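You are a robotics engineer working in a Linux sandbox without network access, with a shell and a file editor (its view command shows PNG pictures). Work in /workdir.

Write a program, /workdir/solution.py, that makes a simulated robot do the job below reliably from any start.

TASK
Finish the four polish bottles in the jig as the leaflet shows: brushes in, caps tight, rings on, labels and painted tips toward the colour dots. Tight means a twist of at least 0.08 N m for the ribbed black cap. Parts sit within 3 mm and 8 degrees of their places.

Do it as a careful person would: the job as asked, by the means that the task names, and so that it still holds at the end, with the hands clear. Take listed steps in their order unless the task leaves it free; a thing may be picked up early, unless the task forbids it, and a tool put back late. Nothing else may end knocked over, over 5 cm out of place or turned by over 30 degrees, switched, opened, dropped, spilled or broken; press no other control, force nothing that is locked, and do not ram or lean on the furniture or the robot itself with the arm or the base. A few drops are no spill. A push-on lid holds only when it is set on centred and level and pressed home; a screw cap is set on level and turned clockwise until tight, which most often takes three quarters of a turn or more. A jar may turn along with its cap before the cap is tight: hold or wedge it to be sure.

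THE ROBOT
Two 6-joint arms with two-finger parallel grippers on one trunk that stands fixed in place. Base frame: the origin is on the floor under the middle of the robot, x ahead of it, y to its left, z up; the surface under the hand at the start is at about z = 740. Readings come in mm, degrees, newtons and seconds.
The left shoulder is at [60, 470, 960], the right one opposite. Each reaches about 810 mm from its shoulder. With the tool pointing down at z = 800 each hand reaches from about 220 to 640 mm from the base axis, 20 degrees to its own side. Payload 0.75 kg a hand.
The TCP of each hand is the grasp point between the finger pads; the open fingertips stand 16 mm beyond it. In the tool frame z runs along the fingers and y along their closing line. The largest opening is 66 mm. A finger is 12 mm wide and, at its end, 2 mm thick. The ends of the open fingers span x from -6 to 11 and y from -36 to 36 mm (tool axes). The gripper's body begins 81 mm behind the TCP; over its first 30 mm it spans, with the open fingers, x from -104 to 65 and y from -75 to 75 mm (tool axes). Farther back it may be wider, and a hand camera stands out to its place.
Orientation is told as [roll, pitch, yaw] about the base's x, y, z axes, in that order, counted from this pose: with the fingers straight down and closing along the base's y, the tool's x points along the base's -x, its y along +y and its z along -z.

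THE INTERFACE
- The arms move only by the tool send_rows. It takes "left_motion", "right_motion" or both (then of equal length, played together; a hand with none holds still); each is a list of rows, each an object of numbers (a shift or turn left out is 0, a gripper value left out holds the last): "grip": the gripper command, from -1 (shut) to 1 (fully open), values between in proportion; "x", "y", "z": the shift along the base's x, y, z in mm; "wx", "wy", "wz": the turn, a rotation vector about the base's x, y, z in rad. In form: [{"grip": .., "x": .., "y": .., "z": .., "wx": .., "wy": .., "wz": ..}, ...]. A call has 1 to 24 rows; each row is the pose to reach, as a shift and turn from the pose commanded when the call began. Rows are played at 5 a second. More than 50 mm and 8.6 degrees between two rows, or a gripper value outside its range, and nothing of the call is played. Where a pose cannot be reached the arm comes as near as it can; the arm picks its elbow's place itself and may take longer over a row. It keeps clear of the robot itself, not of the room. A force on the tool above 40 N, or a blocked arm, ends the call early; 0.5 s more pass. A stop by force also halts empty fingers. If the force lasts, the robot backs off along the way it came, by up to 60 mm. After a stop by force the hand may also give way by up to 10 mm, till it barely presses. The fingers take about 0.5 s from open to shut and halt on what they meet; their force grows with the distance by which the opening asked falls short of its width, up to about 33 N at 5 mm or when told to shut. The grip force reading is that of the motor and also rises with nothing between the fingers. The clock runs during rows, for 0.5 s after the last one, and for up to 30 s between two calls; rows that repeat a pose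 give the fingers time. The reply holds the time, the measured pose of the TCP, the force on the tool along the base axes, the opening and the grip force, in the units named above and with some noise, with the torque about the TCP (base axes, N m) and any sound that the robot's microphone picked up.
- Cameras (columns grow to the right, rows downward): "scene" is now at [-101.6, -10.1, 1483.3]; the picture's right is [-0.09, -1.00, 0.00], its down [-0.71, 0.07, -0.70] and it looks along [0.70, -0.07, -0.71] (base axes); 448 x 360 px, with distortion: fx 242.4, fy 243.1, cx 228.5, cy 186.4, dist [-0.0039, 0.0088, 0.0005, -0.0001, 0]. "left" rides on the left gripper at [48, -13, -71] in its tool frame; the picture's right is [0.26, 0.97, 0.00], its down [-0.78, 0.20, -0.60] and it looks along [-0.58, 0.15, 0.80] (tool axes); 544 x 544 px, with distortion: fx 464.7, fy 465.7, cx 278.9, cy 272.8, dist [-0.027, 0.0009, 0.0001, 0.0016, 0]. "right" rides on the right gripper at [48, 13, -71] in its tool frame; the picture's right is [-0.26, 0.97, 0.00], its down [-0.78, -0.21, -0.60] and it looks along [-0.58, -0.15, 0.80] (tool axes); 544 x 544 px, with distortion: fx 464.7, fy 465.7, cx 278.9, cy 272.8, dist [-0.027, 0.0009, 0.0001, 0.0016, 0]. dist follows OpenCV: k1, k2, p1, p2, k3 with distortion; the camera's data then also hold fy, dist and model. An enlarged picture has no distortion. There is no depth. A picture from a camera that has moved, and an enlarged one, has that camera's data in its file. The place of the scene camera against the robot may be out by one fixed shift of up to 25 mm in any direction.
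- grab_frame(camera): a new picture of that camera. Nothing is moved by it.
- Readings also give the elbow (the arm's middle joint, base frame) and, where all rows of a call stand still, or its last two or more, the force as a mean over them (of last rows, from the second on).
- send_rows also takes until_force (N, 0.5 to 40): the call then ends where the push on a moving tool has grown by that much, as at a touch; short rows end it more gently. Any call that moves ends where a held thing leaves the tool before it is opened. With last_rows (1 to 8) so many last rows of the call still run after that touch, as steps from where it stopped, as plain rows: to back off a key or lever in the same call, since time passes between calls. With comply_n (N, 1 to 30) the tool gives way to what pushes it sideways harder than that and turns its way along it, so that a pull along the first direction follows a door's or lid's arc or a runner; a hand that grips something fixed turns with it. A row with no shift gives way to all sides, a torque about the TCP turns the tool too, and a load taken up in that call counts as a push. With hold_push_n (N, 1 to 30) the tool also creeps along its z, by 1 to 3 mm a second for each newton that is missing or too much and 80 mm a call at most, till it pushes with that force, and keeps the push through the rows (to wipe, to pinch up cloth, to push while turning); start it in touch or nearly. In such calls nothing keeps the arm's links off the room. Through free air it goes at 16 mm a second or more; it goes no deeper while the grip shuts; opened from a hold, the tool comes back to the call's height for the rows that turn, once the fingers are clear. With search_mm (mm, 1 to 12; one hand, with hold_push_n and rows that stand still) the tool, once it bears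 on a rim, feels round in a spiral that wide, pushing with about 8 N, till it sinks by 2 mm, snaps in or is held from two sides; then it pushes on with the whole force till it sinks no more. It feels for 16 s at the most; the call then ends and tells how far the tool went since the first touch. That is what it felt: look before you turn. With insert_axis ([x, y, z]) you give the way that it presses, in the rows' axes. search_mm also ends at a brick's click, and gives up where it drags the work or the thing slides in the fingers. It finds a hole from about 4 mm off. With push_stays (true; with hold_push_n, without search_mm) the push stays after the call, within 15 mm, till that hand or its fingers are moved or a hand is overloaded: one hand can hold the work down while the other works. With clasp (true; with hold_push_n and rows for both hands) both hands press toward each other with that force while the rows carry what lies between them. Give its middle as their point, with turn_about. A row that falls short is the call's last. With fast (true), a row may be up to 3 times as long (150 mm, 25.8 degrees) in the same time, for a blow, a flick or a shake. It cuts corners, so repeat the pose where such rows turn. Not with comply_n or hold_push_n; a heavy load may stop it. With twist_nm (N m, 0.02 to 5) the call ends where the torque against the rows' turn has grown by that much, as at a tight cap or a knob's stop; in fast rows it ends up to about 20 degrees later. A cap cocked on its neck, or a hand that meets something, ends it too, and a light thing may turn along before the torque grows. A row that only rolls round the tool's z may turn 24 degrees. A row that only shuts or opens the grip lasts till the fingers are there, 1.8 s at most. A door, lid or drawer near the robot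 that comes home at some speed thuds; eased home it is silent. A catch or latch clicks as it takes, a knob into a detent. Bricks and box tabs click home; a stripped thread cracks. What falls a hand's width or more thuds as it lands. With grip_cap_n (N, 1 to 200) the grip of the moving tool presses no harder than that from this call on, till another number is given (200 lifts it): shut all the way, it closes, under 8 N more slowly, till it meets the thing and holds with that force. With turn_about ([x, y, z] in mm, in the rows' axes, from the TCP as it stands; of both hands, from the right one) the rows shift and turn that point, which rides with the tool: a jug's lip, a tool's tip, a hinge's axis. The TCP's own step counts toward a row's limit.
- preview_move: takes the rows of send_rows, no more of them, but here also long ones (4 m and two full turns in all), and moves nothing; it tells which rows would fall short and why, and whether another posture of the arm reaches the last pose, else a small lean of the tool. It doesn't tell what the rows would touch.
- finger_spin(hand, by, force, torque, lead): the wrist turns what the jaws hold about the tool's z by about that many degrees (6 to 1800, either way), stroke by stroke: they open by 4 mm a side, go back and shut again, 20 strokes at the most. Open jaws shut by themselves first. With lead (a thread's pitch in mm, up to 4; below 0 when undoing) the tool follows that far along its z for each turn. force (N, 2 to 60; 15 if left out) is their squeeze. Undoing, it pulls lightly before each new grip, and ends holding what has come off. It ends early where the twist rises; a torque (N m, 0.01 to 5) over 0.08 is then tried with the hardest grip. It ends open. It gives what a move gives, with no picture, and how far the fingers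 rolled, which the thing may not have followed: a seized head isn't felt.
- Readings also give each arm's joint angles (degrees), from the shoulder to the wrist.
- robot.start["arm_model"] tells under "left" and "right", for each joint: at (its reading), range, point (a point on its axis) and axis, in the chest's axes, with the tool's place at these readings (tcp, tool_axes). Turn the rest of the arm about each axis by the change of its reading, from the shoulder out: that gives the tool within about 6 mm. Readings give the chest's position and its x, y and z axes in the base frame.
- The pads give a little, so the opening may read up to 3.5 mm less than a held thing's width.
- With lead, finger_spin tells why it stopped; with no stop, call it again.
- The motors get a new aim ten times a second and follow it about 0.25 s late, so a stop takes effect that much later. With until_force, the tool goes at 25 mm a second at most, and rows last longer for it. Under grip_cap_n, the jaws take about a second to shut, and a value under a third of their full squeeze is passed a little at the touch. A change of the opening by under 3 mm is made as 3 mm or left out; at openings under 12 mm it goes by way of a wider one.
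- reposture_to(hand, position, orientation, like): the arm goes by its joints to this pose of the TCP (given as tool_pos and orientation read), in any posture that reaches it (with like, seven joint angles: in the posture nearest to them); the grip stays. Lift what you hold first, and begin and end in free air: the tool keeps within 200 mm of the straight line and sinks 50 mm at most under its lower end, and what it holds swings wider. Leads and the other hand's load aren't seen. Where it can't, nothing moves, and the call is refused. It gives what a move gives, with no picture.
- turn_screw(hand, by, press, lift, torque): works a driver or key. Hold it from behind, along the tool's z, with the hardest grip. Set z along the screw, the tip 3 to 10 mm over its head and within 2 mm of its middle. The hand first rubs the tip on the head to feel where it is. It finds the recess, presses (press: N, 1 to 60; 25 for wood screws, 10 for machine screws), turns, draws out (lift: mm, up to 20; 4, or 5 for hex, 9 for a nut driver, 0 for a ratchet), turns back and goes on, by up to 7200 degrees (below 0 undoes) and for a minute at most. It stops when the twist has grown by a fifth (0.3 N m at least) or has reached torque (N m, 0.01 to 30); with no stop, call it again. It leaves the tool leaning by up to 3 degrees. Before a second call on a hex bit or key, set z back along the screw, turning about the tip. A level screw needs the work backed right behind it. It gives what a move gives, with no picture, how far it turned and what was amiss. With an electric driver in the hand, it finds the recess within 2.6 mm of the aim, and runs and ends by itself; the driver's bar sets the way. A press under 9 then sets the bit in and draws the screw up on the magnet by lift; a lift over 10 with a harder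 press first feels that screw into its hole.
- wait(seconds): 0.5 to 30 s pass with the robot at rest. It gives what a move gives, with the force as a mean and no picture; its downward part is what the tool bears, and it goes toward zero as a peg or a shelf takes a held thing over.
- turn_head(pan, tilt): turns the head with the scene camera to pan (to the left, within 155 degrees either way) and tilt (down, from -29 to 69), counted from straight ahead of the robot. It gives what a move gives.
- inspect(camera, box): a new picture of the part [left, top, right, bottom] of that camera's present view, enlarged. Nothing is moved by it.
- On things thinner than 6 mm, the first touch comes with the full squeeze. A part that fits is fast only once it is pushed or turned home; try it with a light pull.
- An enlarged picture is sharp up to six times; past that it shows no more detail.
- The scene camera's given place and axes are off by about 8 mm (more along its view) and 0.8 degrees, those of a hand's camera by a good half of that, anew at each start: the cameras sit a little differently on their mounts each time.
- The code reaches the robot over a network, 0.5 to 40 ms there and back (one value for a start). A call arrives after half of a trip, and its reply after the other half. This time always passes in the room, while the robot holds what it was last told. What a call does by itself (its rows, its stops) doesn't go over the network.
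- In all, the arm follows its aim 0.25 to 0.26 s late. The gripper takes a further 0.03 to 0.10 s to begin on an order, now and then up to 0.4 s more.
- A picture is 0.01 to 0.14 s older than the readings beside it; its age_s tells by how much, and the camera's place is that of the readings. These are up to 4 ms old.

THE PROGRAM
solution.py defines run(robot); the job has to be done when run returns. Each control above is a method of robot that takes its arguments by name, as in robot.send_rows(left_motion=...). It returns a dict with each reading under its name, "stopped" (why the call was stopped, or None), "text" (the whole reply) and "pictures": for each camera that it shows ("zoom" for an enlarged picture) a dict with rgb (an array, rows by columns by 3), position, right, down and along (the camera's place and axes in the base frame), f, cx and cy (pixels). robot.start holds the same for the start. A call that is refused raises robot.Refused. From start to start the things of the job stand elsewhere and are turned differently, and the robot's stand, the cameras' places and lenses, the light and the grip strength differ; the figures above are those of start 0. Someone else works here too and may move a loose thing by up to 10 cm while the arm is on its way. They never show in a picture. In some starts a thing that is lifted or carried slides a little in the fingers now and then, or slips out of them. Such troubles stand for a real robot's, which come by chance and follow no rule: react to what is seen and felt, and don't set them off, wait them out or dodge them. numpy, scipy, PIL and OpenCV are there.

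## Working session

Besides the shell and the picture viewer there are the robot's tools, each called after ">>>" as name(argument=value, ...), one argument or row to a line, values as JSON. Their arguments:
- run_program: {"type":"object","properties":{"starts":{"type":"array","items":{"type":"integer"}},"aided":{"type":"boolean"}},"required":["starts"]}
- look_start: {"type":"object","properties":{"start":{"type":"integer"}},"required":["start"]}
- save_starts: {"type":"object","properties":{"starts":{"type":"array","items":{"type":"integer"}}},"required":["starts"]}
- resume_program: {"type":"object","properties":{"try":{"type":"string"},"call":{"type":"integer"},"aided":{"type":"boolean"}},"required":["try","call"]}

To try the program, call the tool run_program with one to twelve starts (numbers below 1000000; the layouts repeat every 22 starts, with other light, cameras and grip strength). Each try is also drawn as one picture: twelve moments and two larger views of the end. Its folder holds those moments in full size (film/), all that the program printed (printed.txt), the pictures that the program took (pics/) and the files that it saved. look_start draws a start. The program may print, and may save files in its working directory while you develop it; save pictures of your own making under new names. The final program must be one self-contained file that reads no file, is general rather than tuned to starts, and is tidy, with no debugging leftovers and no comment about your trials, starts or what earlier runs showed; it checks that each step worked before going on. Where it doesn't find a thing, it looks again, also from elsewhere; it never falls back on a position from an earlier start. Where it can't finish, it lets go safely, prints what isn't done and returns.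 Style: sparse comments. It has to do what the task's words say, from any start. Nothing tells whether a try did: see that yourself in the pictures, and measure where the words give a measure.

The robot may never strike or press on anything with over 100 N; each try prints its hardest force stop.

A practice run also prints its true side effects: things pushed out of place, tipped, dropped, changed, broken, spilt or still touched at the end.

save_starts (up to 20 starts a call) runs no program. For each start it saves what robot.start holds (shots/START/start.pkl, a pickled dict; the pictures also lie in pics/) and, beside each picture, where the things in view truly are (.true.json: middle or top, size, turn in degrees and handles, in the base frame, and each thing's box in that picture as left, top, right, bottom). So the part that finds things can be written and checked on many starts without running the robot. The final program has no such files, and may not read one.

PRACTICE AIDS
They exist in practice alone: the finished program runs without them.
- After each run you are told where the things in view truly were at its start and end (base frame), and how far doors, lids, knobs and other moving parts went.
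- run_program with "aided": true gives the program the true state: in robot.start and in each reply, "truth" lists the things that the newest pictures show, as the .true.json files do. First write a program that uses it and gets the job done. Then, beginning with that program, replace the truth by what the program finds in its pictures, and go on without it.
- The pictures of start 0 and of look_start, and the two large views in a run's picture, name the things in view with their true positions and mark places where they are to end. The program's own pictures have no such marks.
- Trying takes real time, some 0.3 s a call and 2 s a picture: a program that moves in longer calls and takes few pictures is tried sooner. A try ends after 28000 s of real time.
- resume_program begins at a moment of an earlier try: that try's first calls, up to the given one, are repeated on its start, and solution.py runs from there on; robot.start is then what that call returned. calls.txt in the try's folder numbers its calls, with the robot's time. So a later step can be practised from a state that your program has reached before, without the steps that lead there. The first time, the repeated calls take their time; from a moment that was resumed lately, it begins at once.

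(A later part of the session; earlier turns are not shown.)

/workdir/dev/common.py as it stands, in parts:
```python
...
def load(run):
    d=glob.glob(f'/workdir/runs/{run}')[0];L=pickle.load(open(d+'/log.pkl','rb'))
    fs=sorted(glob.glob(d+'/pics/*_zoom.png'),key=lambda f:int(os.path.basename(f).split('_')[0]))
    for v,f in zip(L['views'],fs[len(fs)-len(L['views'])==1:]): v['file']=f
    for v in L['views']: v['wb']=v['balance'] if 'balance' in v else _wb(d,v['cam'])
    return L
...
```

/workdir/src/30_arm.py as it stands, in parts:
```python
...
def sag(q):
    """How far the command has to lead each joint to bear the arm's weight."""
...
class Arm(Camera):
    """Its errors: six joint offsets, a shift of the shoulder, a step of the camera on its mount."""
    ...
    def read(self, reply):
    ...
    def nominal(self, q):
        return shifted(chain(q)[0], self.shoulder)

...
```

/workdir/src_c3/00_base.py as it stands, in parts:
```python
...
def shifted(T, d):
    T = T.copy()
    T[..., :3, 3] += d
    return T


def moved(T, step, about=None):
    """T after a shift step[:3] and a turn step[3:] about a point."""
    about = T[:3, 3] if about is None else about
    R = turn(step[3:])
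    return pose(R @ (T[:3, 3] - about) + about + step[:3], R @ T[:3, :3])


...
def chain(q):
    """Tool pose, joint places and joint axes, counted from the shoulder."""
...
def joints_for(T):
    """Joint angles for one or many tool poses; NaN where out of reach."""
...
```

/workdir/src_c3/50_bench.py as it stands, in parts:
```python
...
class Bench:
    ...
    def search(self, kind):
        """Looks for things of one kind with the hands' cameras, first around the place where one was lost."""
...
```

```bash
cd /workdir; for s in 2112 2115 2117 2120 2122 2125 2128 2130; do echo == $s; grep "BEFORE\|AFTER\|stopped\|TROUBLE" runs/061_start$s/log.txt | cut -c1-200; grep -c PUSH runs/061_start$s/log.txt; done
```

```text
== 2112
[1292 1992s v138] TROUBLE advance ['ring', 3] the ring does not sit right
[1314 2027s v143] BEFORE ([326.0, 24.0, 752.0], -73.0, 0) [(-74.0, 0), (-73.0, 0), (-74.0, 0), (-72.0, 0)] [-73.0, -73.0, -73.0, -73.0]
[1401 2163s v161] AFTER ([526.0, 82.0, 752.0], -37.0, 0) [(-35.0, 0), (-37.0, 0), (-37.0, 0), (-41.0, 0)] [-37.0, -37.0, -37.0, -37.0] astray 24
4
== 2115
[1317 1978s v134] BEFORE ([348.0, -3.0, 752.0], -76.0, 0) [(-76.0, 0), (-76.0, 0), (-76.0, 0), (-76.0, 0)] [-76.0, -76.0, -77.0, -76.0]
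[1386 2087s v149] AFTER ([561.0, 42.0, 752.0], -84.0, 0) [(-84.0, 0), (-81.0, 0), (-84.0, 0), (-86.0, 0)] [-84.0, -84.0, -84.0, -84.0] astray 33
3
== 2117
[1200 1816s v116] TROUBLE advance ['ring', 0] the ring does not sit right
[1245 1901s v123] TROUBLE advance ['ring', 1] the ring does not sit right
[1362 2105s v140] BEFORE ([353.0, -24.0, 752.0], 65.0, 0) [(66.0, 0), (65.0, 0), (66.0, 0), (65.0, 0)] [66.0, 65.0, 65.0, 65.0]
[1416 2190s v152] stopped: stopped in row 3 (right hand): the force on the tool passed its limit at 40 N (the readings are from after the stop); the commanded pose is now the measured one
[1450 2246s v158] stopped: stopped in row 3 (right hand): the force on the tool passed its limit at 43 N (the readings are from after the stop); the commanded pose is now the measured one
[1491 2311s v164] stopped: stopped in row 3 (right hand): the force on the tool passed its limit at 40 N (the readings are from after the stop); the commanded pose is now the measured one
[1505 2336s v167] stopped: stopped in row 3 (right hand): the force on the tool passed its limit at 40 N (the readings are from after the stop); the commanded pose is now the measured one
[1540 2395s v173] stopped: stopped in row 3 (right hand): the force on the tool passed its limit at 41 N (the readings are from after the stop); the commanded pose is now the measured one
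[1554 2420s v176] stopped: stopped in row 3 (right hand): the force on the tool passed its limit at 40 N (the readings are from after the stop); the commanded pose is now the measured one
[1579 2459s v181] TROUBLE return_jig [] the jig cannot be pushed to its place
[1647 2551s v198] AFTER ([527.0, 60.0, 752.0], 40.0, 0) [(40.0, 0), (40.0, 0), (40.0, 0), (38.0, 0)] [40.0, 40.0, 40.0, 40.0] astray 9
15
== 2120
[263 450s v55] TROUBLE advance ['bottle', 2] the bottle does not sit right
[537 916s v96] TROUBLE advance ['cap', 0] the cap has moved
[1379 2117s v149] BEFORE ([357.0, 14.0, 752.0], -68.0, 0) [(-69.0, 0), (-69.0, 0), (-69.0, 0), (-68.0, 0)] [-68.0, -69.0, -68.0, -68.0]
[1485 2281s v170] AFTER ([556.0, 94.0, 752.0], -9.0, 0) [(-7.0, 0), (-7.0, 0), (-10.0, 0), (-12.0, 0)] [-9.0, -9.0, -9.0, -8.0] astray 13
5
== 2122
[1202 1837s v114] TROUBLE advance ['ring', 1] the ring has moved
[1315 2014s v132] BEFORE ([348.0, 10.0, 752.0], 120.0, 0) [(122.0, 0), (120.0, 0), (120.0, 0), (119.0, 0)] [121.0, 120.0, 120.0, 120.0]
[1427 2180s v157] AFTER ([534.0, -19.0, 752.0], 147.0, 0) [(151.0, 0), (144.0, 0), (148.0, 0), (147.0, 0)] [147.0, 147.0, 147.0, 147.0] astray 10
5
== 2125
[314 580s v61] TROUBLE advance ['bottle', 2] the bottle does not go in
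[1220 1880s v122] TROUBLE advance ['ring', 0] the ring does not sit right
[1415 2192s v146] BEFORE ([345.0, -21.0, 752.0], 68.0, 0) [(68.0, 0), (68.0, 0), (68.0, 0), (66.0, 0)] [68.0, 67.0, 68.0, 67.0]
[1546 2400s v171] AFTER ([523.0, 133.0, 752.0], -4.0, 0) [(-2.0, 0), (-4.0, 0), (-7.0, 0), (-4.0, 0)] [-4.0, -4.0, -4.0, -4.0] astray 18
6
== 2128
[1179 1750s v119] TROUBLE advance ['ring', 1] the ring does not sit right
[1277 1920s v134] BEFORE ([344.0, -19.0, 752.0], -120.0, 0) [(-120.0, 0), (-119.0, 0), (-120.0, 0), (-118.0, 0)] [-120.0, -120.0, -120.0, -120.0]
[1384 2086s v156] AFTER ([552.0, -49.0, 752.0], -170.0, 0) [(-167.0, 0), (-165.0, 0), (-171.0, 0), (-169.0, 0)] [-170.0, -170.0, -170.0, -170.0] astray 14
5
== 2130
[1344 2111s v143] BEFORE ([349.0, -23.0, 752.0], 65.0, 0) [(65.0, 0), (65.0, 0), (65.0, 0), (64.0, 0)] [65.0, 65.0, 65.0, 65.0]
[1494 2349s v170] AFTER ([590.0, 186.0, 752.0], 11.0, 0) [(11.0, 0), (9.0, 0), (8.0, 0), (9.0, 0)] [11.0, 11.0, 11.0, 11.0] astray 31
7
```

```bash
cd /workdir && sed -n '/BEFORE/,$p' runs/061_start2117/log.txt | grep -v "==" | cut -c1-175 | sed -n 1,125p
```

```text
[1362 2105s v140] BEFORE ([353.0, -24.0, 752.0], 65.0, 0) [(66.0, 0), (65.0, 0), (66.0, 0), (65.0, 0)] [66.0, 65.0, 65.0, 65.0]
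[1364 2105s v142] find_jig (351.4,-23.9,765.0) yaw 65 tilt 0.0 remote 2 [([353.0, -24.0, 752.0], 65.0, 0)]
[1367 2105s v145] find_boards (578.1,309.1,748.0) yaw 0 tilt 0.0 | (572.3,-247.1,748.0) yaw 1 tilt 0.0 racked 0
[1367 2105s v145] PUSH left 7 shift [  3.37 -41.31 -20.66] cost 0.0 tilt 24 from (351.4,-23.9,765.0) yaw 65 tilt 0.0 astray 400 home [528.23  62.2   42.59]
[1370 2118s v146]    hover sight left 0.91 n53 change [ 0.4  0.6 -0.  -0.1 -0.  -0.2] sd [0.3 0.2 0.5 0.2 0.2 0.1]
[1371 2119s v146]     line miss [-2.4 -1.2 -1.  -0.2 -0.2  0.4] tip [341.8  68.5 815.8] z 811.1 F [0.8, -1.1, 2.9]
[1373 2123s v146]     line miss [ 0.4 -0.2  0.1 -0.2 -0.3 -0.2] tip [339.   67.5 754.7] z 750.0 F [-4.1, 6.8, 2.2]
[1374 2124s v146]     line miss [ 0.6  0.3  0.7  0.2 -0.2 -0.4] tip [347.9  62.7 754.1] z 749.4 F [-5.2, 7.0, 2.1]
[1375 2125s v146]     line miss [ 7.9  0.   0.8 -0.6 -0.7 -0.2] tip [349.9  62.2 754. ] z 749.4 F [-11.4, 14.9, 9.1]
[1376 2126s v146]     line miss [13.4  2.1  0.5 -0.8 -0.8  0.5] tip [357.1  58.6 754.3] z 749.6 F [-16.2, 15.0, 14.9]
[1377 2127s v146]     line miss [11.7  6.8  0.3 -0.1 -0.4  1.1] tip [372.4  53.1 754.5] z 749.8 F [-10.3, 7.6, 10.0]
[1378 2128s v146]     line miss [17.6  8.8 -0.3 -0.6 -0.6  1.3] tip [376.7  51.9 755.1] z 750.4 F [-14.2, 11.2, 11.2]
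[1379 2130s v146]     line miss [17.7 10.2  0.  -0.1 -0.5  1.3] tip [389.   50.2 754.8] z 750.0 F [-14.0, 10.4, 8.7]
[1380 2131s v146]     line miss [19.  11.7 -0.1 -0.1 -0.6  1.7] tip [398.1  47.7 754.9] z 750.1 F [-17.0, 11.3, 11.4]
[1381 2132s v146]     line miss [18.4 12.7  0.1 -0.2 -0.4  1.5] tip [408.8  45.1 754.7] z 750.0 F [-17.6, 9.7, 12.8]
[1382 2133s v146]     line miss [18.3 11.5  0.2 -0.2 -0.4  1.7] tip [417.6  43.9 754.6] z 749.9 F [-14.5, 9.2, 8.8]
[1383 2134s v146]     line miss [ 1.4  0.1  2.2 -0.5 -0.3 -0.1] tip [409.3  51.  755.4] z 750.7 F [7.4, -8.3, -4.6]
[1384 2137s v146]     line miss [ 0.2  1.6 -1.1  0.2  0.1  0.4] tip [409.1  49.4 831.5] z 826.8 F [1.1, -0.9, -4.7]
[1384 2137s v146]   expect (390.4,-37.9,765.0) yaw 44 tilt 0.0
[1387 2142s v148] find_jig (389.1,-45.5,765.0) yaw 49 tilt 0.0 remote 35 [([391.0, -45.0, 752.0], 48.0, 0)]
[1387 2142s v148] PUSH left 9 shift [ 1.58 -7.8  -7.02] cost 0.3 tilt 24 from (389.1,-45.5,765.0) yaw 49 tilt 0.0 astray 352 home [528.23  62.2   42.59]
[1390 2152s v149]    hover sight left 0.90 n33 change [ 1.6 -0.3  0.1  0.   0.   0.1] sd [0.3 0.3 0.5 0.2 0.2 0.2]
[1391 2153s v149]     line miss [-0.4 -0.   0.3 -0.1 -0.1  0. ] tip [438.5  84.6 814.6] z 809.8 F [-6.8, 5.9, 2.3]
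[1393 2157s v149]     line miss [-1.8 -0.5 -0.6  0.1  0.1 -0.3] tip [439.9  85.1 755.4] z 750.7 F [-6.9, 4.8, 3.3]
[1394 2158s v149]     line miss [ 0.6 -0.6 -1.  -0.1 -0.2  0.2] tip [445.1  78.5 755.8] z 751.1 F [-5.6, 5.2, 2.9]
[1395 2159s v149]     line miss [ 3.1 -1.9 -0.1 -0.5 -0.4  0.6] tip [445.6  78.3 755. ] z 750.3 F [-13.4, 11.1, 6.9]
[1396 2160s v149]     line miss [ 3.6 -1.4 -1.1 -0.7 -0.5  0.5] tip [449.3  75.6 755.9] z 751.2 F [-12.9, 10.9, 7.5]
[1397 2160s v149]     line miss [ 3.7 -0.8 -1.9 -0.3 -0.3  0.8] tip [452.8  73.5 756.8] z 752.0 F [-14.4, 12.0, 9.2]
[1398 2161s v149]     line miss [ 3.9 -0.1 -2.7 -0.5 -0.7  0.7] tip [455.9  71.6 757.5] z 752.8 F [-15.7, 12.4, 13.9]
[1399 2162s v149]     line miss [ 5.2  0.3 -3.3 -0.4 -0.5  0.2] tip [457.8  70.2 758.2] z 753.4 F [-14.9, 11.9, 8.5]
[1400 2163s v149]     line miss [ 5.2  1.4 -3.7 -0.5 -0.4  0.7] tip [461.2  68.  758.6] z 753.9 F [-15.1, 11.2, 10.2]
[1401 2164s v149]     line miss [ 5.5  2.3 -4.3 -0.4 -0.4  0.7] tip [463.9  66.3 759.1] z 754.4 F [-15.7, 11.5, 10.9]
[1402 2164s v149]     line miss [ 6.3  2.8 -4.4 -0.3 -0.5  0.7] tip [466.2  65.1 759.3] z 754.5 F [-15.1, 11.6, 9.8]
[1403 2166s v149]     line miss [-1.4 -1.1  0.9 -0.   0.1 -0.4] tip [460.9  73.6 761.4] z 756.6 F [9.3, -8.2, -5.3]
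[1404 2168s v149]     line miss [ 2.3 -0.1  0.4 -0.1 -0.2  0.7] tip [458.6  73.7 836. ] z 831.2 F [-0.3, -0.5, -4.6]
[1404 2168s v149]   expect (397.8,-49.8,765.0) yaw 42 tilt 0.0
[1407 2172s v151] find_jig (398.0,-53.3,765.0) yaw 44 tilt 0.0 remote 58 [([399.0, -53.0, 752.0], 43.0, 0)]
[1407 2172s v151] PUSH right 10 shift [100.   0.   0.] cost 0.1 tilt 12 from (398.0,-53.3,765.0) yaw 44 tilt 0.0 astray 348 home [528.23  62.2   42.59]
[1410 2182s v152]    hover sight right 0.94 n31 change [-0.5  0.4  0.1  0.  -0.   0. ] sd [0.3 0.3 0.5 0.2 0.2 0.2]
[1411 2183s v152]     line miss [-1.5  0.8 -0.9  0.   0.3 -0.4] tip [ 276.7 -168.2  816. ] z 811.0 F [0.2, 1.5, 2.3]
[1413 2187s v152]     line miss [ 2.  -0.   0.2 -0.1 -0.  -0.4] tip [ 273.3 -167.4  755. ] z 750.0 F [-0.1, 1.9, 2.4]
[1414 2188s v152]     line miss [ 0.7  1.7 -0.3  0.2 -0.3  0.1] tip [ 281.8 -162.2  755.4] z 750.5 F [-5.3, -5.2, 3.2]
[1415 2189s v152]     line miss [ 9.7 10.4  1.   1.7 -1.8 -0.1] tip [ 282.2 -161.4  754.1] z 749.3 F [-17.1, -20.2, 17.5]
[1416 2190s v152] stopped: stopped in row 3 (right hand): the force on the tool passed its limit at 40 N (the readings are from after the stop); the commanded pose is now the 
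[1416 2190s v152]     line miss [23.7 21.6  1.1  2.1 -2.2 -0.4] tip [ 281.8 -159.2  754. ] z 749.3 F [3.2, 3.9, -1.2]
[1417 2192s v152]     line miss [ 0.3  2.   0.6  0.3 -0.4  0.3] tip [ 274.3 -168.1  756.4] z 751.7 F [5.6, 6.2, -4.3]
[1418 2195s v152]     line miss [ 0.1  1.1 -1.2 -0.1  0.3  0.1] tip [ 274.2 -169.2  832.6] z 827.9 F [0.8, -0.8, -5.8]
[1418 2195s v152]   expect (406.5,-44.2,765.0) yaw 44 tilt 0.0
[1421 2198s v154] find_jig (399.7,-52.3,765.0) yaw 44 tilt 0.0 remote 58 [([401.0, -52.0, 752.0], 44.0, 0)]
[1421 2198s v154] PUSH left 9 shift [-0.12 -3.92 -3.36] cost 0.3 tilt 24 from (399.7,-52.3,765.0) yaw 44 tilt 0.0 astray 344 home [528.23  62.2   42.59]
[1424 2208s v155]    hover sight left 0.91 n31 change [ 1.6 -0.2  0.1  0.   0.  -0.1] sd [0.2 0.3 0.5 0.2 0.2 0.2]
[1425 2209s v155]     line miss [ 1.1  0.3  0.3  0.1 -0.4  0. ] tip [458.2  73.3 814.6] z 809.8 F [1.3, -1.0, 3.5]
[1427 2213s v155]     line miss [-0.7 -0.9 -1.2  0.  -0.1 -0.6] tip [460.1  74.4 756.1] z 751.4 F [-6.3, 5.2, 3.6]
[1428 2214s v155]     line miss [ 1.4  0.4 -0.9  0.1 -0.1 -0. ] tip [464.9  65.9 755.8] z 751.1 F [-7.1, 6.9, 2.3]
[1429 2216s v155]     line miss [ 3.3  0.2 -1.1  0.1 -0.4  0.5] tip [464.9  65.4 755.9] z 751.2 F [-11.5, 9.7, 4.8]
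[1430 2216s v155]     line miss [ 5.1 -0.4 -1.  -0.3 -0.8  0.6] tip [465.6  65.3 755.8] z 751.0 F [-14.4, 9.7, 7.4]
[1431 2217s v155]     line miss [ 5.1  0.1 -1.8 -0.2 -0.6  0.5] tip [468.3  63.5 756.7] z 751.9 F [-17.0, 12.2, 8.2]
[1432 2218s v155]     line miss [ 5.3  0.7 -2.4 -0.3 -1.1  0.7] tip [470.1  62.3 757.2] z 752.4 F [-14.8, 11.8, 8.4]
[1433 2218s v155]     line miss [ 5.9  0.8 -2.7 -0.3 -0.9  0.6] tip [471.2  61.6 757.5] z 752.7 F [-15.7, 10.9, 8.4]
[1434 2219s v155]     line miss [ 5.6  1.3 -3.1 -0.3 -0.8  0.5] tip [473.2  60.4 758. ] z 753.2 F [-15.5, 11.0, 8.6]
[1435 2220s v155]     line miss [ 5.5  1.9 -3.2 -0.3 -0.6  0.6] tip [474.6  59.3 758.1] z 753.3 F [-15.4, 12.3, 8.3]
[1436 2221s v155]     line miss [ 6.1  1.9 -3.4 -0.3 -0.5  0.6] tip [475.2  58.9 758.3] z 753.5 F [-16.2, 11.8, 8.9]
[1437 2222s v155]     line miss [ 0.2  0.4  1.8 -0.  -0.3  0.1] tip [468.5  66.2 759.5] z 754.7 F [9.5, -8.5, -5.0]
[1438 2225s v155]     line miss [ 0.1 -1.5  0.7 -0.2 -0.2 -0.1] tip [468.5  67.7 833.8] z 829.0 F [1.0, -0.3, -5.0]
[1438 2225s v155]   expect (403.7,-55.2,765.0) yaw 41 tilt 0.0
[1441 2229s v157] find_jig (403.8,-56.2,765.0) yaw 42 tilt 0.0 remote 69 [([405.0, -56.0, 752.0], 41.0, 0)]
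[1441 2229s v157] PUSH right 10 shift [100.   0.   0.] cost 0.1 tilt 12 from (403.8,-56.2,765.0) yaw 42 tilt 0.0 astray 344 home [528.23  62.2   42.59]
[1444 2237s v158]    hover sight right 0.94 n29 change [-0.5  0.6  0.5  0.  -0.  -0. ] sd [0.3 0.3 0.5 0.2 0.2 0.2]
[1445 2238s v158]     line miss [ 0.1 -0.1  0.3  0.2  0.   0.3] tip [ 276.7 -165.2  815.2] z 810.3 F [1.6, 1.5, 4.5]
[1446 2240s v158] settle 1 [ 0.6 -1.3 -0.7 -0.1  0.  -0.4]
[1447 2242s v158]     line miss [ 0.7  0.3  0.6 -0.   0.  -0.6] tip [ 276.1 -165.6  754.9] z 749.9 F [2.0, 0.6, 3.1]
[1448 2244s v158]     line miss [ 0.   2.1  0.8 -0.2 -0.2 -0.2] tip [ 284.2 -160.8  754.7] z 749.8 F [-3.9, -4.3, 1.9]
[1449 2245s v158]     line miss [ 9.4 10.9  1.2  1.2 -1.9 -0.3] tip [ 284.2 -160.2  754.3] z 749.5 F [-16.4, -21.6, 18.5]
[1450 2246s v158] stopped: stopped in row 3 (right hand): the force on the tool passed its limit at 43 N (the readings are from after the stop); the commanded pose is now the 
[1450 2246s v158]     line miss [23.4 23.7  1.1  1.5 -2.6 -0.2] tip [ 284.3 -159.8  754.3] z 749.6 F [2.5, 1.9, 3.4]
[1451 2247s v158]     line miss [-1.1  0.2  0.8 -0.1  0.2 -0.4] tip [ 277.9 -166.7  756.5] z 751.7 F [5.0, 4.0, -5.7]
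[1452 2250s v158]     line miss [ 2.2  0.8  0.6  0.2 -0.   0. ] tip [ 275.7 -167.5  830.9] z 826.2 F [0.5, -1.2, -6.7]
[1452 2250s v158]   expect (412.7,-47.3,765.0) yaw 42 tilt 0.0
[1455 2254s v160] find_jig (404.3,-55.5,765.0) yaw 42 tilt 0.0 remote 69 [([406.0, -55.0, 752.0], 41.0, 0)]
[1455 2254s v160] PUSH left 11 shift [-8.8   2.18  2.24] cost 0.0 tilt 36 from (404.3,-55.5,765.0) yaw 42 tilt 0.0 astray 342 home [528.23  62.2   42.59]
[1459 2266s v161]    hover sight left 0.95 n54 change [ 0.1 -0.6 -0.1 -0.1  0.   0.2] sd [0.2 0.2 0.3 0.2 0.2 0.1]
[1460 2267s v161]     line miss [-0.6 -1.6 -0.9  0.2  0.3  0.2] tip [535.6  46.1 817.3] z 810.9 F [1.2, -1.0, 2.6]
[1462 2271s v161]     line miss [-0.3 -0.3 -0.8  0.  -0.1 -0.1] tip [535.4  44.8 757.2] z 750.8 F [-8.4, 5.1, 4.3]
[1463 2272s v161]     line miss [ 0.5 -1.3  3.2 -0.2 -0.3 -0.3] tip [527.1  39.1 753.2] z 746.9 F [9.0, -5.0, -5.4]
[1464 2273s v161]     line miss [-0.7 -2.   3.  -0.2 -0.1 -0.1] tip [527.   39.2 753.4] z 747.1 F [11.1, -7.0, -5.9]
[1465 2274s v161]     line miss [-2.1 -3.   2.8 -0.2  0.  -0.2] tip [526.5  39.7 753.6] z 747.2 F [10.7, -5.6, -6.3]
[1466 2275s v161]     line miss [-4.2 -4.3  2.2 -0.3 -0.  -0.4] tip [526.2  40.2 754.2] z 747.8 F [11.5, -5.9, -5.7]
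[1467 2275s v161]     line miss [-6.3 -6.6  1.2 -0.3 -0.1 -0.6] tip [525.3  41.5 755.2] z 748.9 F [12.3, -6.5, -6.8]
[1468 2276s v161]     line miss [-9.1 -8.8  1.  -0.3  0.2 -1.1] tip [524.8  42.  755.4] z 749.0 F [12.7, -5.9, -6.8]
[1469 2277s v161]     line miss [-12.3 -11.8   0.4  -0.3   0.4  -1.8] tip [524.2  43.2 756. ] z 749.7 F [14.9, -5.3, -8.1]
[1470 2278s v161]     line miss [-15.8 -14.7   0.5  -0.4   0.6  -2. ] tip [523.5  43.6 755.9] z 749.6 F [13.9, -5.6, -6.9]
[1471 2278s v161]     line miss [-20.3 -18.2   0.3  -0.4   0.7  -2.5] tip [523.4  44.5 756.1] z 749.8 F [15.2, -4.4, -6.8]
[1472 2279s v161]     line miss [-24.2 -21.5   0.4  -0.4   0.6  -3. ] tip [523.5  44.7 756. ] z 749.7 F [15.3, -2.9, -7.0]
[1473 2280s v161]     line miss [-26.3 -25.1   0.4  -0.6   0.6  -3.4] tip [521.7  45.2 756. ] z 749.7 F [15.5, -2.6, -6.9]
[1474 2281s v161]     line miss [-29.4 -28.6   0.5  -0.5   0.7  -3.7] tip [521.8  45.2 756. ] z 749.6 F [15.7, -0.6, -6.2]
[1475 2282s v161]     line miss [-32.4 -32.    0.4  -0.6   0.7  -4. ] tip [521.8  45.2 756. ] z 749.6 F [15.1, 0.0, -3.5]
[1476 2282s v161]     line miss [-33.6 -33.    0.3  -0.5   0.9  -3.8] tip [520.   42.7 756.1] z 749.8 F [15.9, 1.2, -4.3]
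[1477 2283s v161]     line miss [-32.8 -32.7   0.4  -0.5   0.7  -3.9] tip [517.1  40.2 756. ] z 749.6 F [10.7, 4.4, -3.7]
[1478 2285s v161]     line miss [ 0.1 -0.8  0.1 -0.2  0.   0. ] tip [524.2  48.  758.8] z 752.5 F [-2.1, 0.7, -3.6]
[1479 2288s v161]     line miss [ 1.4  0.1  2.4 -0.1 -0.3  0.2] tip [522.8  47.9 831.4] z 825.1 F [0.4, 0.4, -5.4]
[1479 2288s v161]   expect (396.7,-61.0,765.0) yaw 44 tilt 0.0
[1482 2293s v163] find_jig (398.2,-60.3,765.0) yaw 42 tilt 0.0 remote 70 [([400.0, -60.0, 752.0], 42.0, 0)]
[1482 2293s v163] PUSH right 10 shift [100.   0.   0.] cost 0.1 tilt 12 from (398.2,-60.3,765.0) yaw 42 tilt 0.0 astray 357 home [528.23  62.2   42.59]
[1485 2302s v164]    hover sight right 0.93 n27 change [-0.4  0.6  0.5  0.  -0.  -0. ] sd [0.3 0.3 0.5 0.2 0.2 0.2]
[1486 2303s v164]     line miss [-0.7  0.4 -0.7  0.1  0.3 -0.5] tip [ 273.1 -171.1  816.1] z 811.2 F [0.8, 0.6, 3.4]
[1488 2307s v164]     line miss [ 1.  -0.3 -1.4 -0.1  0.1 -0.1] tip [ 271.4 -170.5  756.8] z 751.8 F [1.8, 2.0, 2.6]
[1489 2308s v164]     line miss [ 1.2  1.6 -1.  -0.2 -0.1  0. ] tip [ 278.7 -165.7  756.5] z 751.5 F [-5.9, -5.3, 1.9]
[1490 2310s v164]     line miss [10.8 10.   1.1  1.3 -1.6 -0.3] tip [ 278.9 -164.8  754.3] z 749.5 F [-18.3, -20.9, 18.4]
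[1491 2311s v164] stopped: stopped in row 3 (right hand): the force on the tool passed its limit at 40 N (the readings are from after the stop); the commanded pose is now the 
[1491 2311s v164]     line miss [24.5 21.8  3.1  1.6 -2.2 -0.4] tip [ 279.7 -163.7  752.3] z 747.6 F [3.2, 5.5, -2.6]
[1492 2312s v164]     line miss [ 0.9  0.6 -1.6  0.   0.1 -0.1] tip [ 271.4 -170.9  756.9] z 752.2 F [4.7, 5.7, -4.6]
[1493 2315s v164]     line miss [ 0.9  1.2  0.2  0.4 -0.1  0.1] tip [ 270.5 -172.1  831.8] z 827.0 F [-0.6, -0.5, -6.0]
[1493 2315s v164]   expect (407.2,-51.3,765.0) yaw 42 tilt 0.0
[1496 2318s v166] find_jig (402.7,-55.7,765.0) yaw 42 tilt 0.0 remote 67 [([404.0, -56.0, 752.0], 42.0, 0)]
[1496 2318s v166] PUSH right 10 shift [100.   0.   0.] cost 0.1 tilt 12 from (402.7,-55.7,765.0) yaw 42 tilt 0.0 astray 344 home [528.23  62.2   42.59]
[1499 2327s v167]    hover sight right 0.92 n24 change [-0.4  0.5  0.4  0.   0.   0. ] sd [0.3 0.4 0.6 0.2 0.2 0.2]
[1500 2328s v167]     line miss [-1.6  0.2 -0.7  0.1 -0.2 -0. ] tip [ 278.3 -166.2  816.1] z 811.2 F [0.6, 1.7, 3.7]
[1502 2332s v167]     line miss [ 2.3  0.5  0.   0.2 -0.2 -0.2] tip [ 274.4 -166.6  755.4] z 750.5 F [1.0, 0.8, 4.1]
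[1503 2334s v167]     line miss [ 0.4  1.8 -1.5  0.2 -0.4  0.4] tip [ 283.6 -161.1  756.8] z 751.9 F [-5.0, -5.1, 2.9]
[1504 2335s v167]     line miss [ 9.9 10.3  0.8  1.7 -1.8 -0.1] tip [ 283.7 -160.4  754.6] z 749.8 F [-16.1, -17.9, 14.6]
[1505 2336s v167] stopped: stopped in row 3 (right hand): the force on the tool passed its limit at 40 N (the readings are from after the stop); the commanded pose is now the 
[1505 2336s v167]     line miss [23.6 23.2  0.7  2.6 -2.6 -0.4] tip [ 284.1 -160.2  754.6] z 750.0 F [-3.9, -5.1, 8.8]
[1506 2337s v167]     line miss [ 0.   0.   0.6 -0.4  0.2  0.3] tip [ 276.6 -167.   757. ] z 752.3 F [5.4, 5.9, -4.2]
[1507 2340s v167]     line miss [ 1.9  1.2  0.6  0.2  0.  -0.1] tip [ 274.7 -168.2  831.4] z 826.7 F [-0.2, -1.6, -5.2]
[1507 2340s v167]   expect (411.5,-46.8,765.0) yaw 42 tilt 0.0
```

```bash
cd /workdir && cat > dev/drift.py <<'E'
import pickle,re,sys,glob,numpy as np
wrap=lambda a:(a+180)%360-180
for d in sorted(glob.glob(f'runs/{sys.argv[1]}*')):
    L=pickle.load(open(d+'/log.pkl','rb')); lines=open(d+'/log.txt').read().splitlines()
    pushes=[(int(l[1:].split()[0]),re.search(r'PUSH (.*) cost.* (tilt \d+) from',l).groups()) for l in lines if ' PUSH ' in l]
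    def rel(n):
        v=[v for v in L['views'] if v['n']<=n and v['cam']=='scene'][-1]
        for v in [v for v in L['views'] if v['n']<=n and v['cam']=='scene'][::-1]:
            t=v['truth']; j=[x for x in t if 'capping' in x['name']]; r=[x for x in t if 'swatch' in x['name']]
            if j and len(r)==4: return np.array([wrap(x['yaw']-j[0]['yaw']) for x in r])
    print(d)
    ends=[n for n,_ in pushes[1:]]+[10**6]
    for (n,txt),e in zip(pushes,ends):
        arm=txt[0].split()[0]
        F=np.array([m[2][arm+'_contact_force'] for m in L['moves'] if n+5<m[0]<min(e,L['n'])-4])
        if not len(F): continue
        print('  ',*txt, 'drift',rel(e)-rel(n),'now',rel(e),'Fh max %.0f'%np.hypot(F[:,0],F[:,1]).max(),'Fz %.0f..%.0f'%(F[:,2].min(),F[:,2].max()))
E
python3 dev/drift.py 061
```

```text
runs/061_start2112
   left 4 shift [21.13 96.84  5.38] tilt 12 drift [ 2.  0.  1. -1.] now [1. 0. 0. 0.] Fh max 24 Fz -4..9
   right 4 shift [15.75 67.58  3.76] tilt 24 drift [ 0. -1.  0. -3.] now [ 1. -1.  0. -3.] Fh max 27 Fz 3..8
   left 10 shift [45.  0.  0.] tilt 12 drift [1. 0. 0. 1.] now [ 2. -1.  0. -2.] Fh max 30 Fz 3..19
   right 6 shift [ 3.89 26.45 13.28] tilt 36 drift [ 0.  1.  0. -2.] now [ 2.  0.  0. -4.] Fh max 24 Fz -7..5
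runs/061_start2115
   left 4 shift [  0. 100.   0.] tilt 12 drift [ 0.  0. -1. -2.] now [ 0.  0. -1. -2.] Fh max 24 Fz 2..9
   left 2 shift [ 19.76  43.7  -18.66] tilt 36 drift [ 1.  2.  1. -1.] now [ 1.  2.  0. -3.] Fh max 12 Fz -6..3
   left 4 shift [ 0. 70.  0.] tilt 36 drift [-1.  1.  0.  1.] now [ 0.  3.  0. -2.] Fh max 20 Fz -6..5
runs/061_start2117
   left 7 shift [  3.37 -41.31 -20.66] tilt 24 drift [-1.  0.  0.  1.] now [0. 0. 1. 1.] Fh max 22 Fz 2..15
   left 9 shift [ 1.58 -7.8  -7.02] tilt 24 drift [ 0.  0.  0. -1.] now [0. 0. 1. 0.] Fh max 20 Fz 3..14
   right 10 shift [100.   0.   0.] tilt 12 drift [-1. -1. -1.  0.] now [-1. -1.  0.  0.] Fh max 26 Fz -1..18
   left 9 shift [-0.12 -3.92 -3.36] tilt 24 drift [1. 1. 0. 0.] now [0. 0. 0. 0.] Fh max 21 Fz 2..9
   right 10 shift [100.   0.   0.] tilt 12 drift [0. 0. 0. 0.] now [0. 0. 0. 0.] Fh max 27 Fz 2..18
   left 11 shift [-8.8   2.18  2.24] tilt 36 drift [-1. -1.  0.  0.] now [-1. -1.  0.  0.] Fh max 16 Fz -8..4
   right 10 shift [100.   0.   0.] tilt 12 drift [ 0.  0.  0. -1.] now [-1. -1.  0. -1.] Fh max 28 Fz -3..18
   right 10 shift [100.   0.   0.] tilt 12 drift [0. 0. 0. 0.] now [-1. -1.  0. -1.] Fh max 24 Fz 3..15
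   right 4 shift [ 6.13 24.02  1.34] tilt 24 drift [1. 1. 0. 0.] now [ 0.  0.  0. -1.] Fh max 17 Fz -3..4
   right 10 shift [ 74.88   7.45 -18.63] tilt 24 drift [ 0. -1. -1.  0.] now [ 0. -1. -1. -1.] Fh max 27 Fz -3..21
   right 10 shift [ 74.88   7.45 -18.63] tilt 24 drift [1. 1. 1. 1.] now [1. 0. 0. 0.] Fh max 29 Fz -2..21
   left 5 shift [ 10.64 -43.33  -2.42] tilt 24 drift [ 0.  0.  0. -1.] now [ 1.  0.  0. -1.] Fh max 24 Fz -5..12
   right 10 shift [100.   0.   0.] tilt 12 drift [-1.  0. -1. -1.] now [ 0.  0. -1. -2.] Fh max 28 Fz 2..17
   right 10 shift [ 52.22   7.79 -13.04] tilt 12 drift [ 0. -1.  0.  0.] now [ 0. -1. -1. -2.] Fh max 25 Fz 2..9
   left 3 shift [  5.41 -16.32   6.66] tilt 24 drift [0. 1. 1. 0.] now [ 0.  0.  0. -2.] Fh max 22 Fz -5..12
runs/061_start2120
   right 6 shift [-15.33  60.07  28.64] tilt 24 drift [ 1.  1.  0. -1.] now [ 0.  0. -1. -1.] Fh max 19 Fz 2..7
   right 6 shift [-7.59 42.96 20.05] tilt 24 drift [ 1.  1.  0. -1.] now [ 1.  1. -1. -2.] Fh max 24 Fz 3..7
   right 4 shift [15.75 67.58  3.76] tilt 36 drift [ 0.  1.  0. -2.] now [ 1.  2. -1. -4.] Fh max 28 Fz 3..6
   left 10 shift [45.  0.  0.] tilt 12 drift [1. 0. 0. 0.] now [ 2.  2. -1. -4.] Fh max 22 Fz 3..8
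   left 10 shift [52.22 -7.79 13.04] tilt 12 drift [0. 0. 0. 1.] now [ 2.  2. -1. -3.] Fh max 21 Fz -4..10
runs/061_start2122
   right 5 shift [-21.13 -96.84   5.38] tilt 12 drift [-1. -3.  0.  1.] now [ 1. -3.  0.  0.] Fh max 25 Fz -4..13
   right 5 shift [-10.64 -43.33   2.42] tilt 24 drift [2. 0. 0. 1.] now [ 3. -3.  0.  1.] Fh max 26 Fz -5..14
   left 11 shift [-52.22   7.79  13.04] tilt 12 drift [ 0.  0.  0. -1.] now [ 3. -3.  0.  0.] Fh max 22 Fz 2..12
   left 11 shift [-52.22   7.79  13.04] tilt 12 drift [1. 1. 1. 1.] now [ 4. -2.  1.  1.] Fh max 23 Fz -4..12
   right 5 shift [  0. -25.  -0.] tilt 24 drift [ 0. -1.  0. -1.] now [ 4. -3.  1.  0.] Fh max 24 Fz -5..5
runs/061_start2125
   left 7 shift [  3.37 -41.31 -20.66] tilt 24 drift [-1. -1.  0.  2.] now [-1. -1.  0.  0.] Fh max 19 Fz 2..12
   right 10 shift [ 74.88   7.45 -18.63] tilt 12 drift [ 0.  0. -1.  0.] now [-1. -1. -1.  0.] Fh max 22 Fz 3..11
   right 10 shift [ 52.22   7.79 -13.04] tilt 12 drift [1. 0. 0. 0.] now [ 0. -1. -1.  0.] Fh max 22 Fz 3..7
   left 10 shift [ 74.88   7.45 -18.63] tilt 12 drift [ 0. -1. -3. -1.] now [ 0. -2. -4. -1.] Fh max 15 Fz -5..3
   right 0 shift [ -0.52  31.53 -28.1 ] tilt 36 drift [3. 3. 1. 1.] now [ 3.  1. -3.  0.] Fh max 17 Fz -5..4
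   left 5 shift [  0. -25.  -0.] tilt 24 drift [-1. -1.  0.  0.] now [ 2.  0. -3.  0.] Fh max 19 Fz -5..6
runs/061_start2128
   left 4 shift [-21.13  96.84  -5.38] tilt 24 drift [ 1.  0. -1. -2.] now [ 1.  1. -1.  0.] Fh max 23 Fz 2..9
   left 2 shift [  7.59  42.96 -20.05] tilt 24 drift [1. 2. 0. 0.] now [ 2.  3. -1.  0.] Fh max 25 Fz 3..6
   right 9 shift [-17.09 -31.04 -27.68] tilt 36 drift [0. 1. 0. 1.] now [ 2.  4. -1.  1.] Fh max 12 Fz -6..4
   right 11 shift [-100.    0.    0.] tilt 12 drift [ 0.  0. -1. -1.] now [ 2.  4. -2.  0.] Fh max 23 Fz 1..12
   left 4 shift [ 6.13 24.02  1.34] tilt 36 drift [1. 1. 1. 1.] now [ 3.  5. -1.  1.] Fh max 26 Fz -6..5
runs/061_start2130
   right 10 shift [ 74.88   7.45 -18.63] tilt 12 drift [0. 0. 0. 0.] now [ 0.  0.  0. -1.] Fh max 23 Fz 3..12
   left 7 shift [  3.89 -26.45 -13.28] tilt 12 drift [-1. -2. -1. -1.] now [-1. -2. -1. -2.] Fh max 23 Fz 2..12
   right 10 shift [100.   0.   0.] tilt 12 drift [-1. -1.  0.  1.] now [-2. -3. -1. -1.] Fh max 26 Fz 2..14
   right 10 shift [ 52.22   7.79 -13.04] tilt 24 drift [ 1.  1. -1.  0.] now [-1. -2. -2. -1.] Fh max 26 Fz 3..11
   right 0 shift [ 17.09  31.04 -27.68] tilt 36 drift [1. 2. 0. 0.] now [ 0.  0. -2. -1.] Fh max 20 Fz -5..5
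   left 5 shift [-10.64 -43.33   2.42] tilt 24 drift [ 0. -1.  0.  0.] now [ 0. -1. -2. -1.] Fh max 19 Fz 3..6
   left 10 shift [100.   0.   0.] tilt 24 drift [ 0. -1. -1. -1.] now [ 0. -2. -3. -2.] Fh max 21 Fz -5..11
```

```bash
cd /workdir && cat > dev/give.py <<'E'
exec(open('/workdir/dev/common.py').read())
import glob
class R: start=pickle.load(open('shots/0/start.pkl','rb'))
A={n:Arm(R,n) for n in ('left','right')}
X_,Y_=[],[]
for d in glob.glob('runs/061*'):
    L=pickle.load(open(d+'/log.pkl','rb')); lines=open(d+'/log.txt').read().splitlines()
    P=[(int(l[1:].split()[0]),l.split()[4]) for l in lines if ' PUSH ' in l]
    for n,name in P:
        arm=A[name]; ms=[m for m in L['moves'] if n+3<m[0]<n+18 and name+'_motion' in m[1]]
        order=None; rows=[]
        for _,k,r in ms:
            if r.get('stopped'): break
            arm.read(r); m=k[name+'_motion']
            order=arm.nominal(arm.q+sag(arm.q)) if order is None else moved(order,np.r_[m['x'],m['y'],m['z'],np.degrees([m['wx'],m['wy'],m['wz']])])
            qc=joints_for(shifted(order,-arm.shoulder)); T,pl,ax=chain(arm.q)
            tau=-(np.cross(ax,T[:3,3]-pl)@np.array(arm.force)/1000+ax@np.array(r[name+'_moment']))
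            rows.append((qc-arm.q-sag(arm.q),tau))
        if len(rows)>5:
            a,b=np.array(rows).transpose(1,0,2); X_.append(b-b.mean(0)); Y_.append(a-a.mean(0))
X_,Y_=np.vstack(X_),np.vstack(Y_); ok=np.isfinite(Y_).all(1); X_,Y_=X_[ok],Y_[ok]
for j in range(6):
    g=X_[:,j]@Y_[:,j]/(X_[:,j]@X_[:,j]); print(j,'give %.3f'%g,'corr %.2f'%np.corrcoef(X_[:,j],Y_[:,j])[0,1],'tau sd %.2f'%X_[:,j].std(),'res %.2f'%(Y_[:,j]-g*X_[:,j]).std())
E
python3 dev/give.py
```

```text
0 give 0.733 corr 0.95 tau sd 1.49 res 0.37
1 give 0.215 corr 0.46 tau sd 1.22 res 0.51
2 give 0.184 corr 0.86 tau sd 2.74 res 0.30
3 give 0.445 corr 0.51 tau sd 0.47 res 0.35
4 give 0.165 corr 0.65 tau sd 1.74 res 0.33
5 give 3.379 corr 0.52 tau sd 0.07 res 0.37
```

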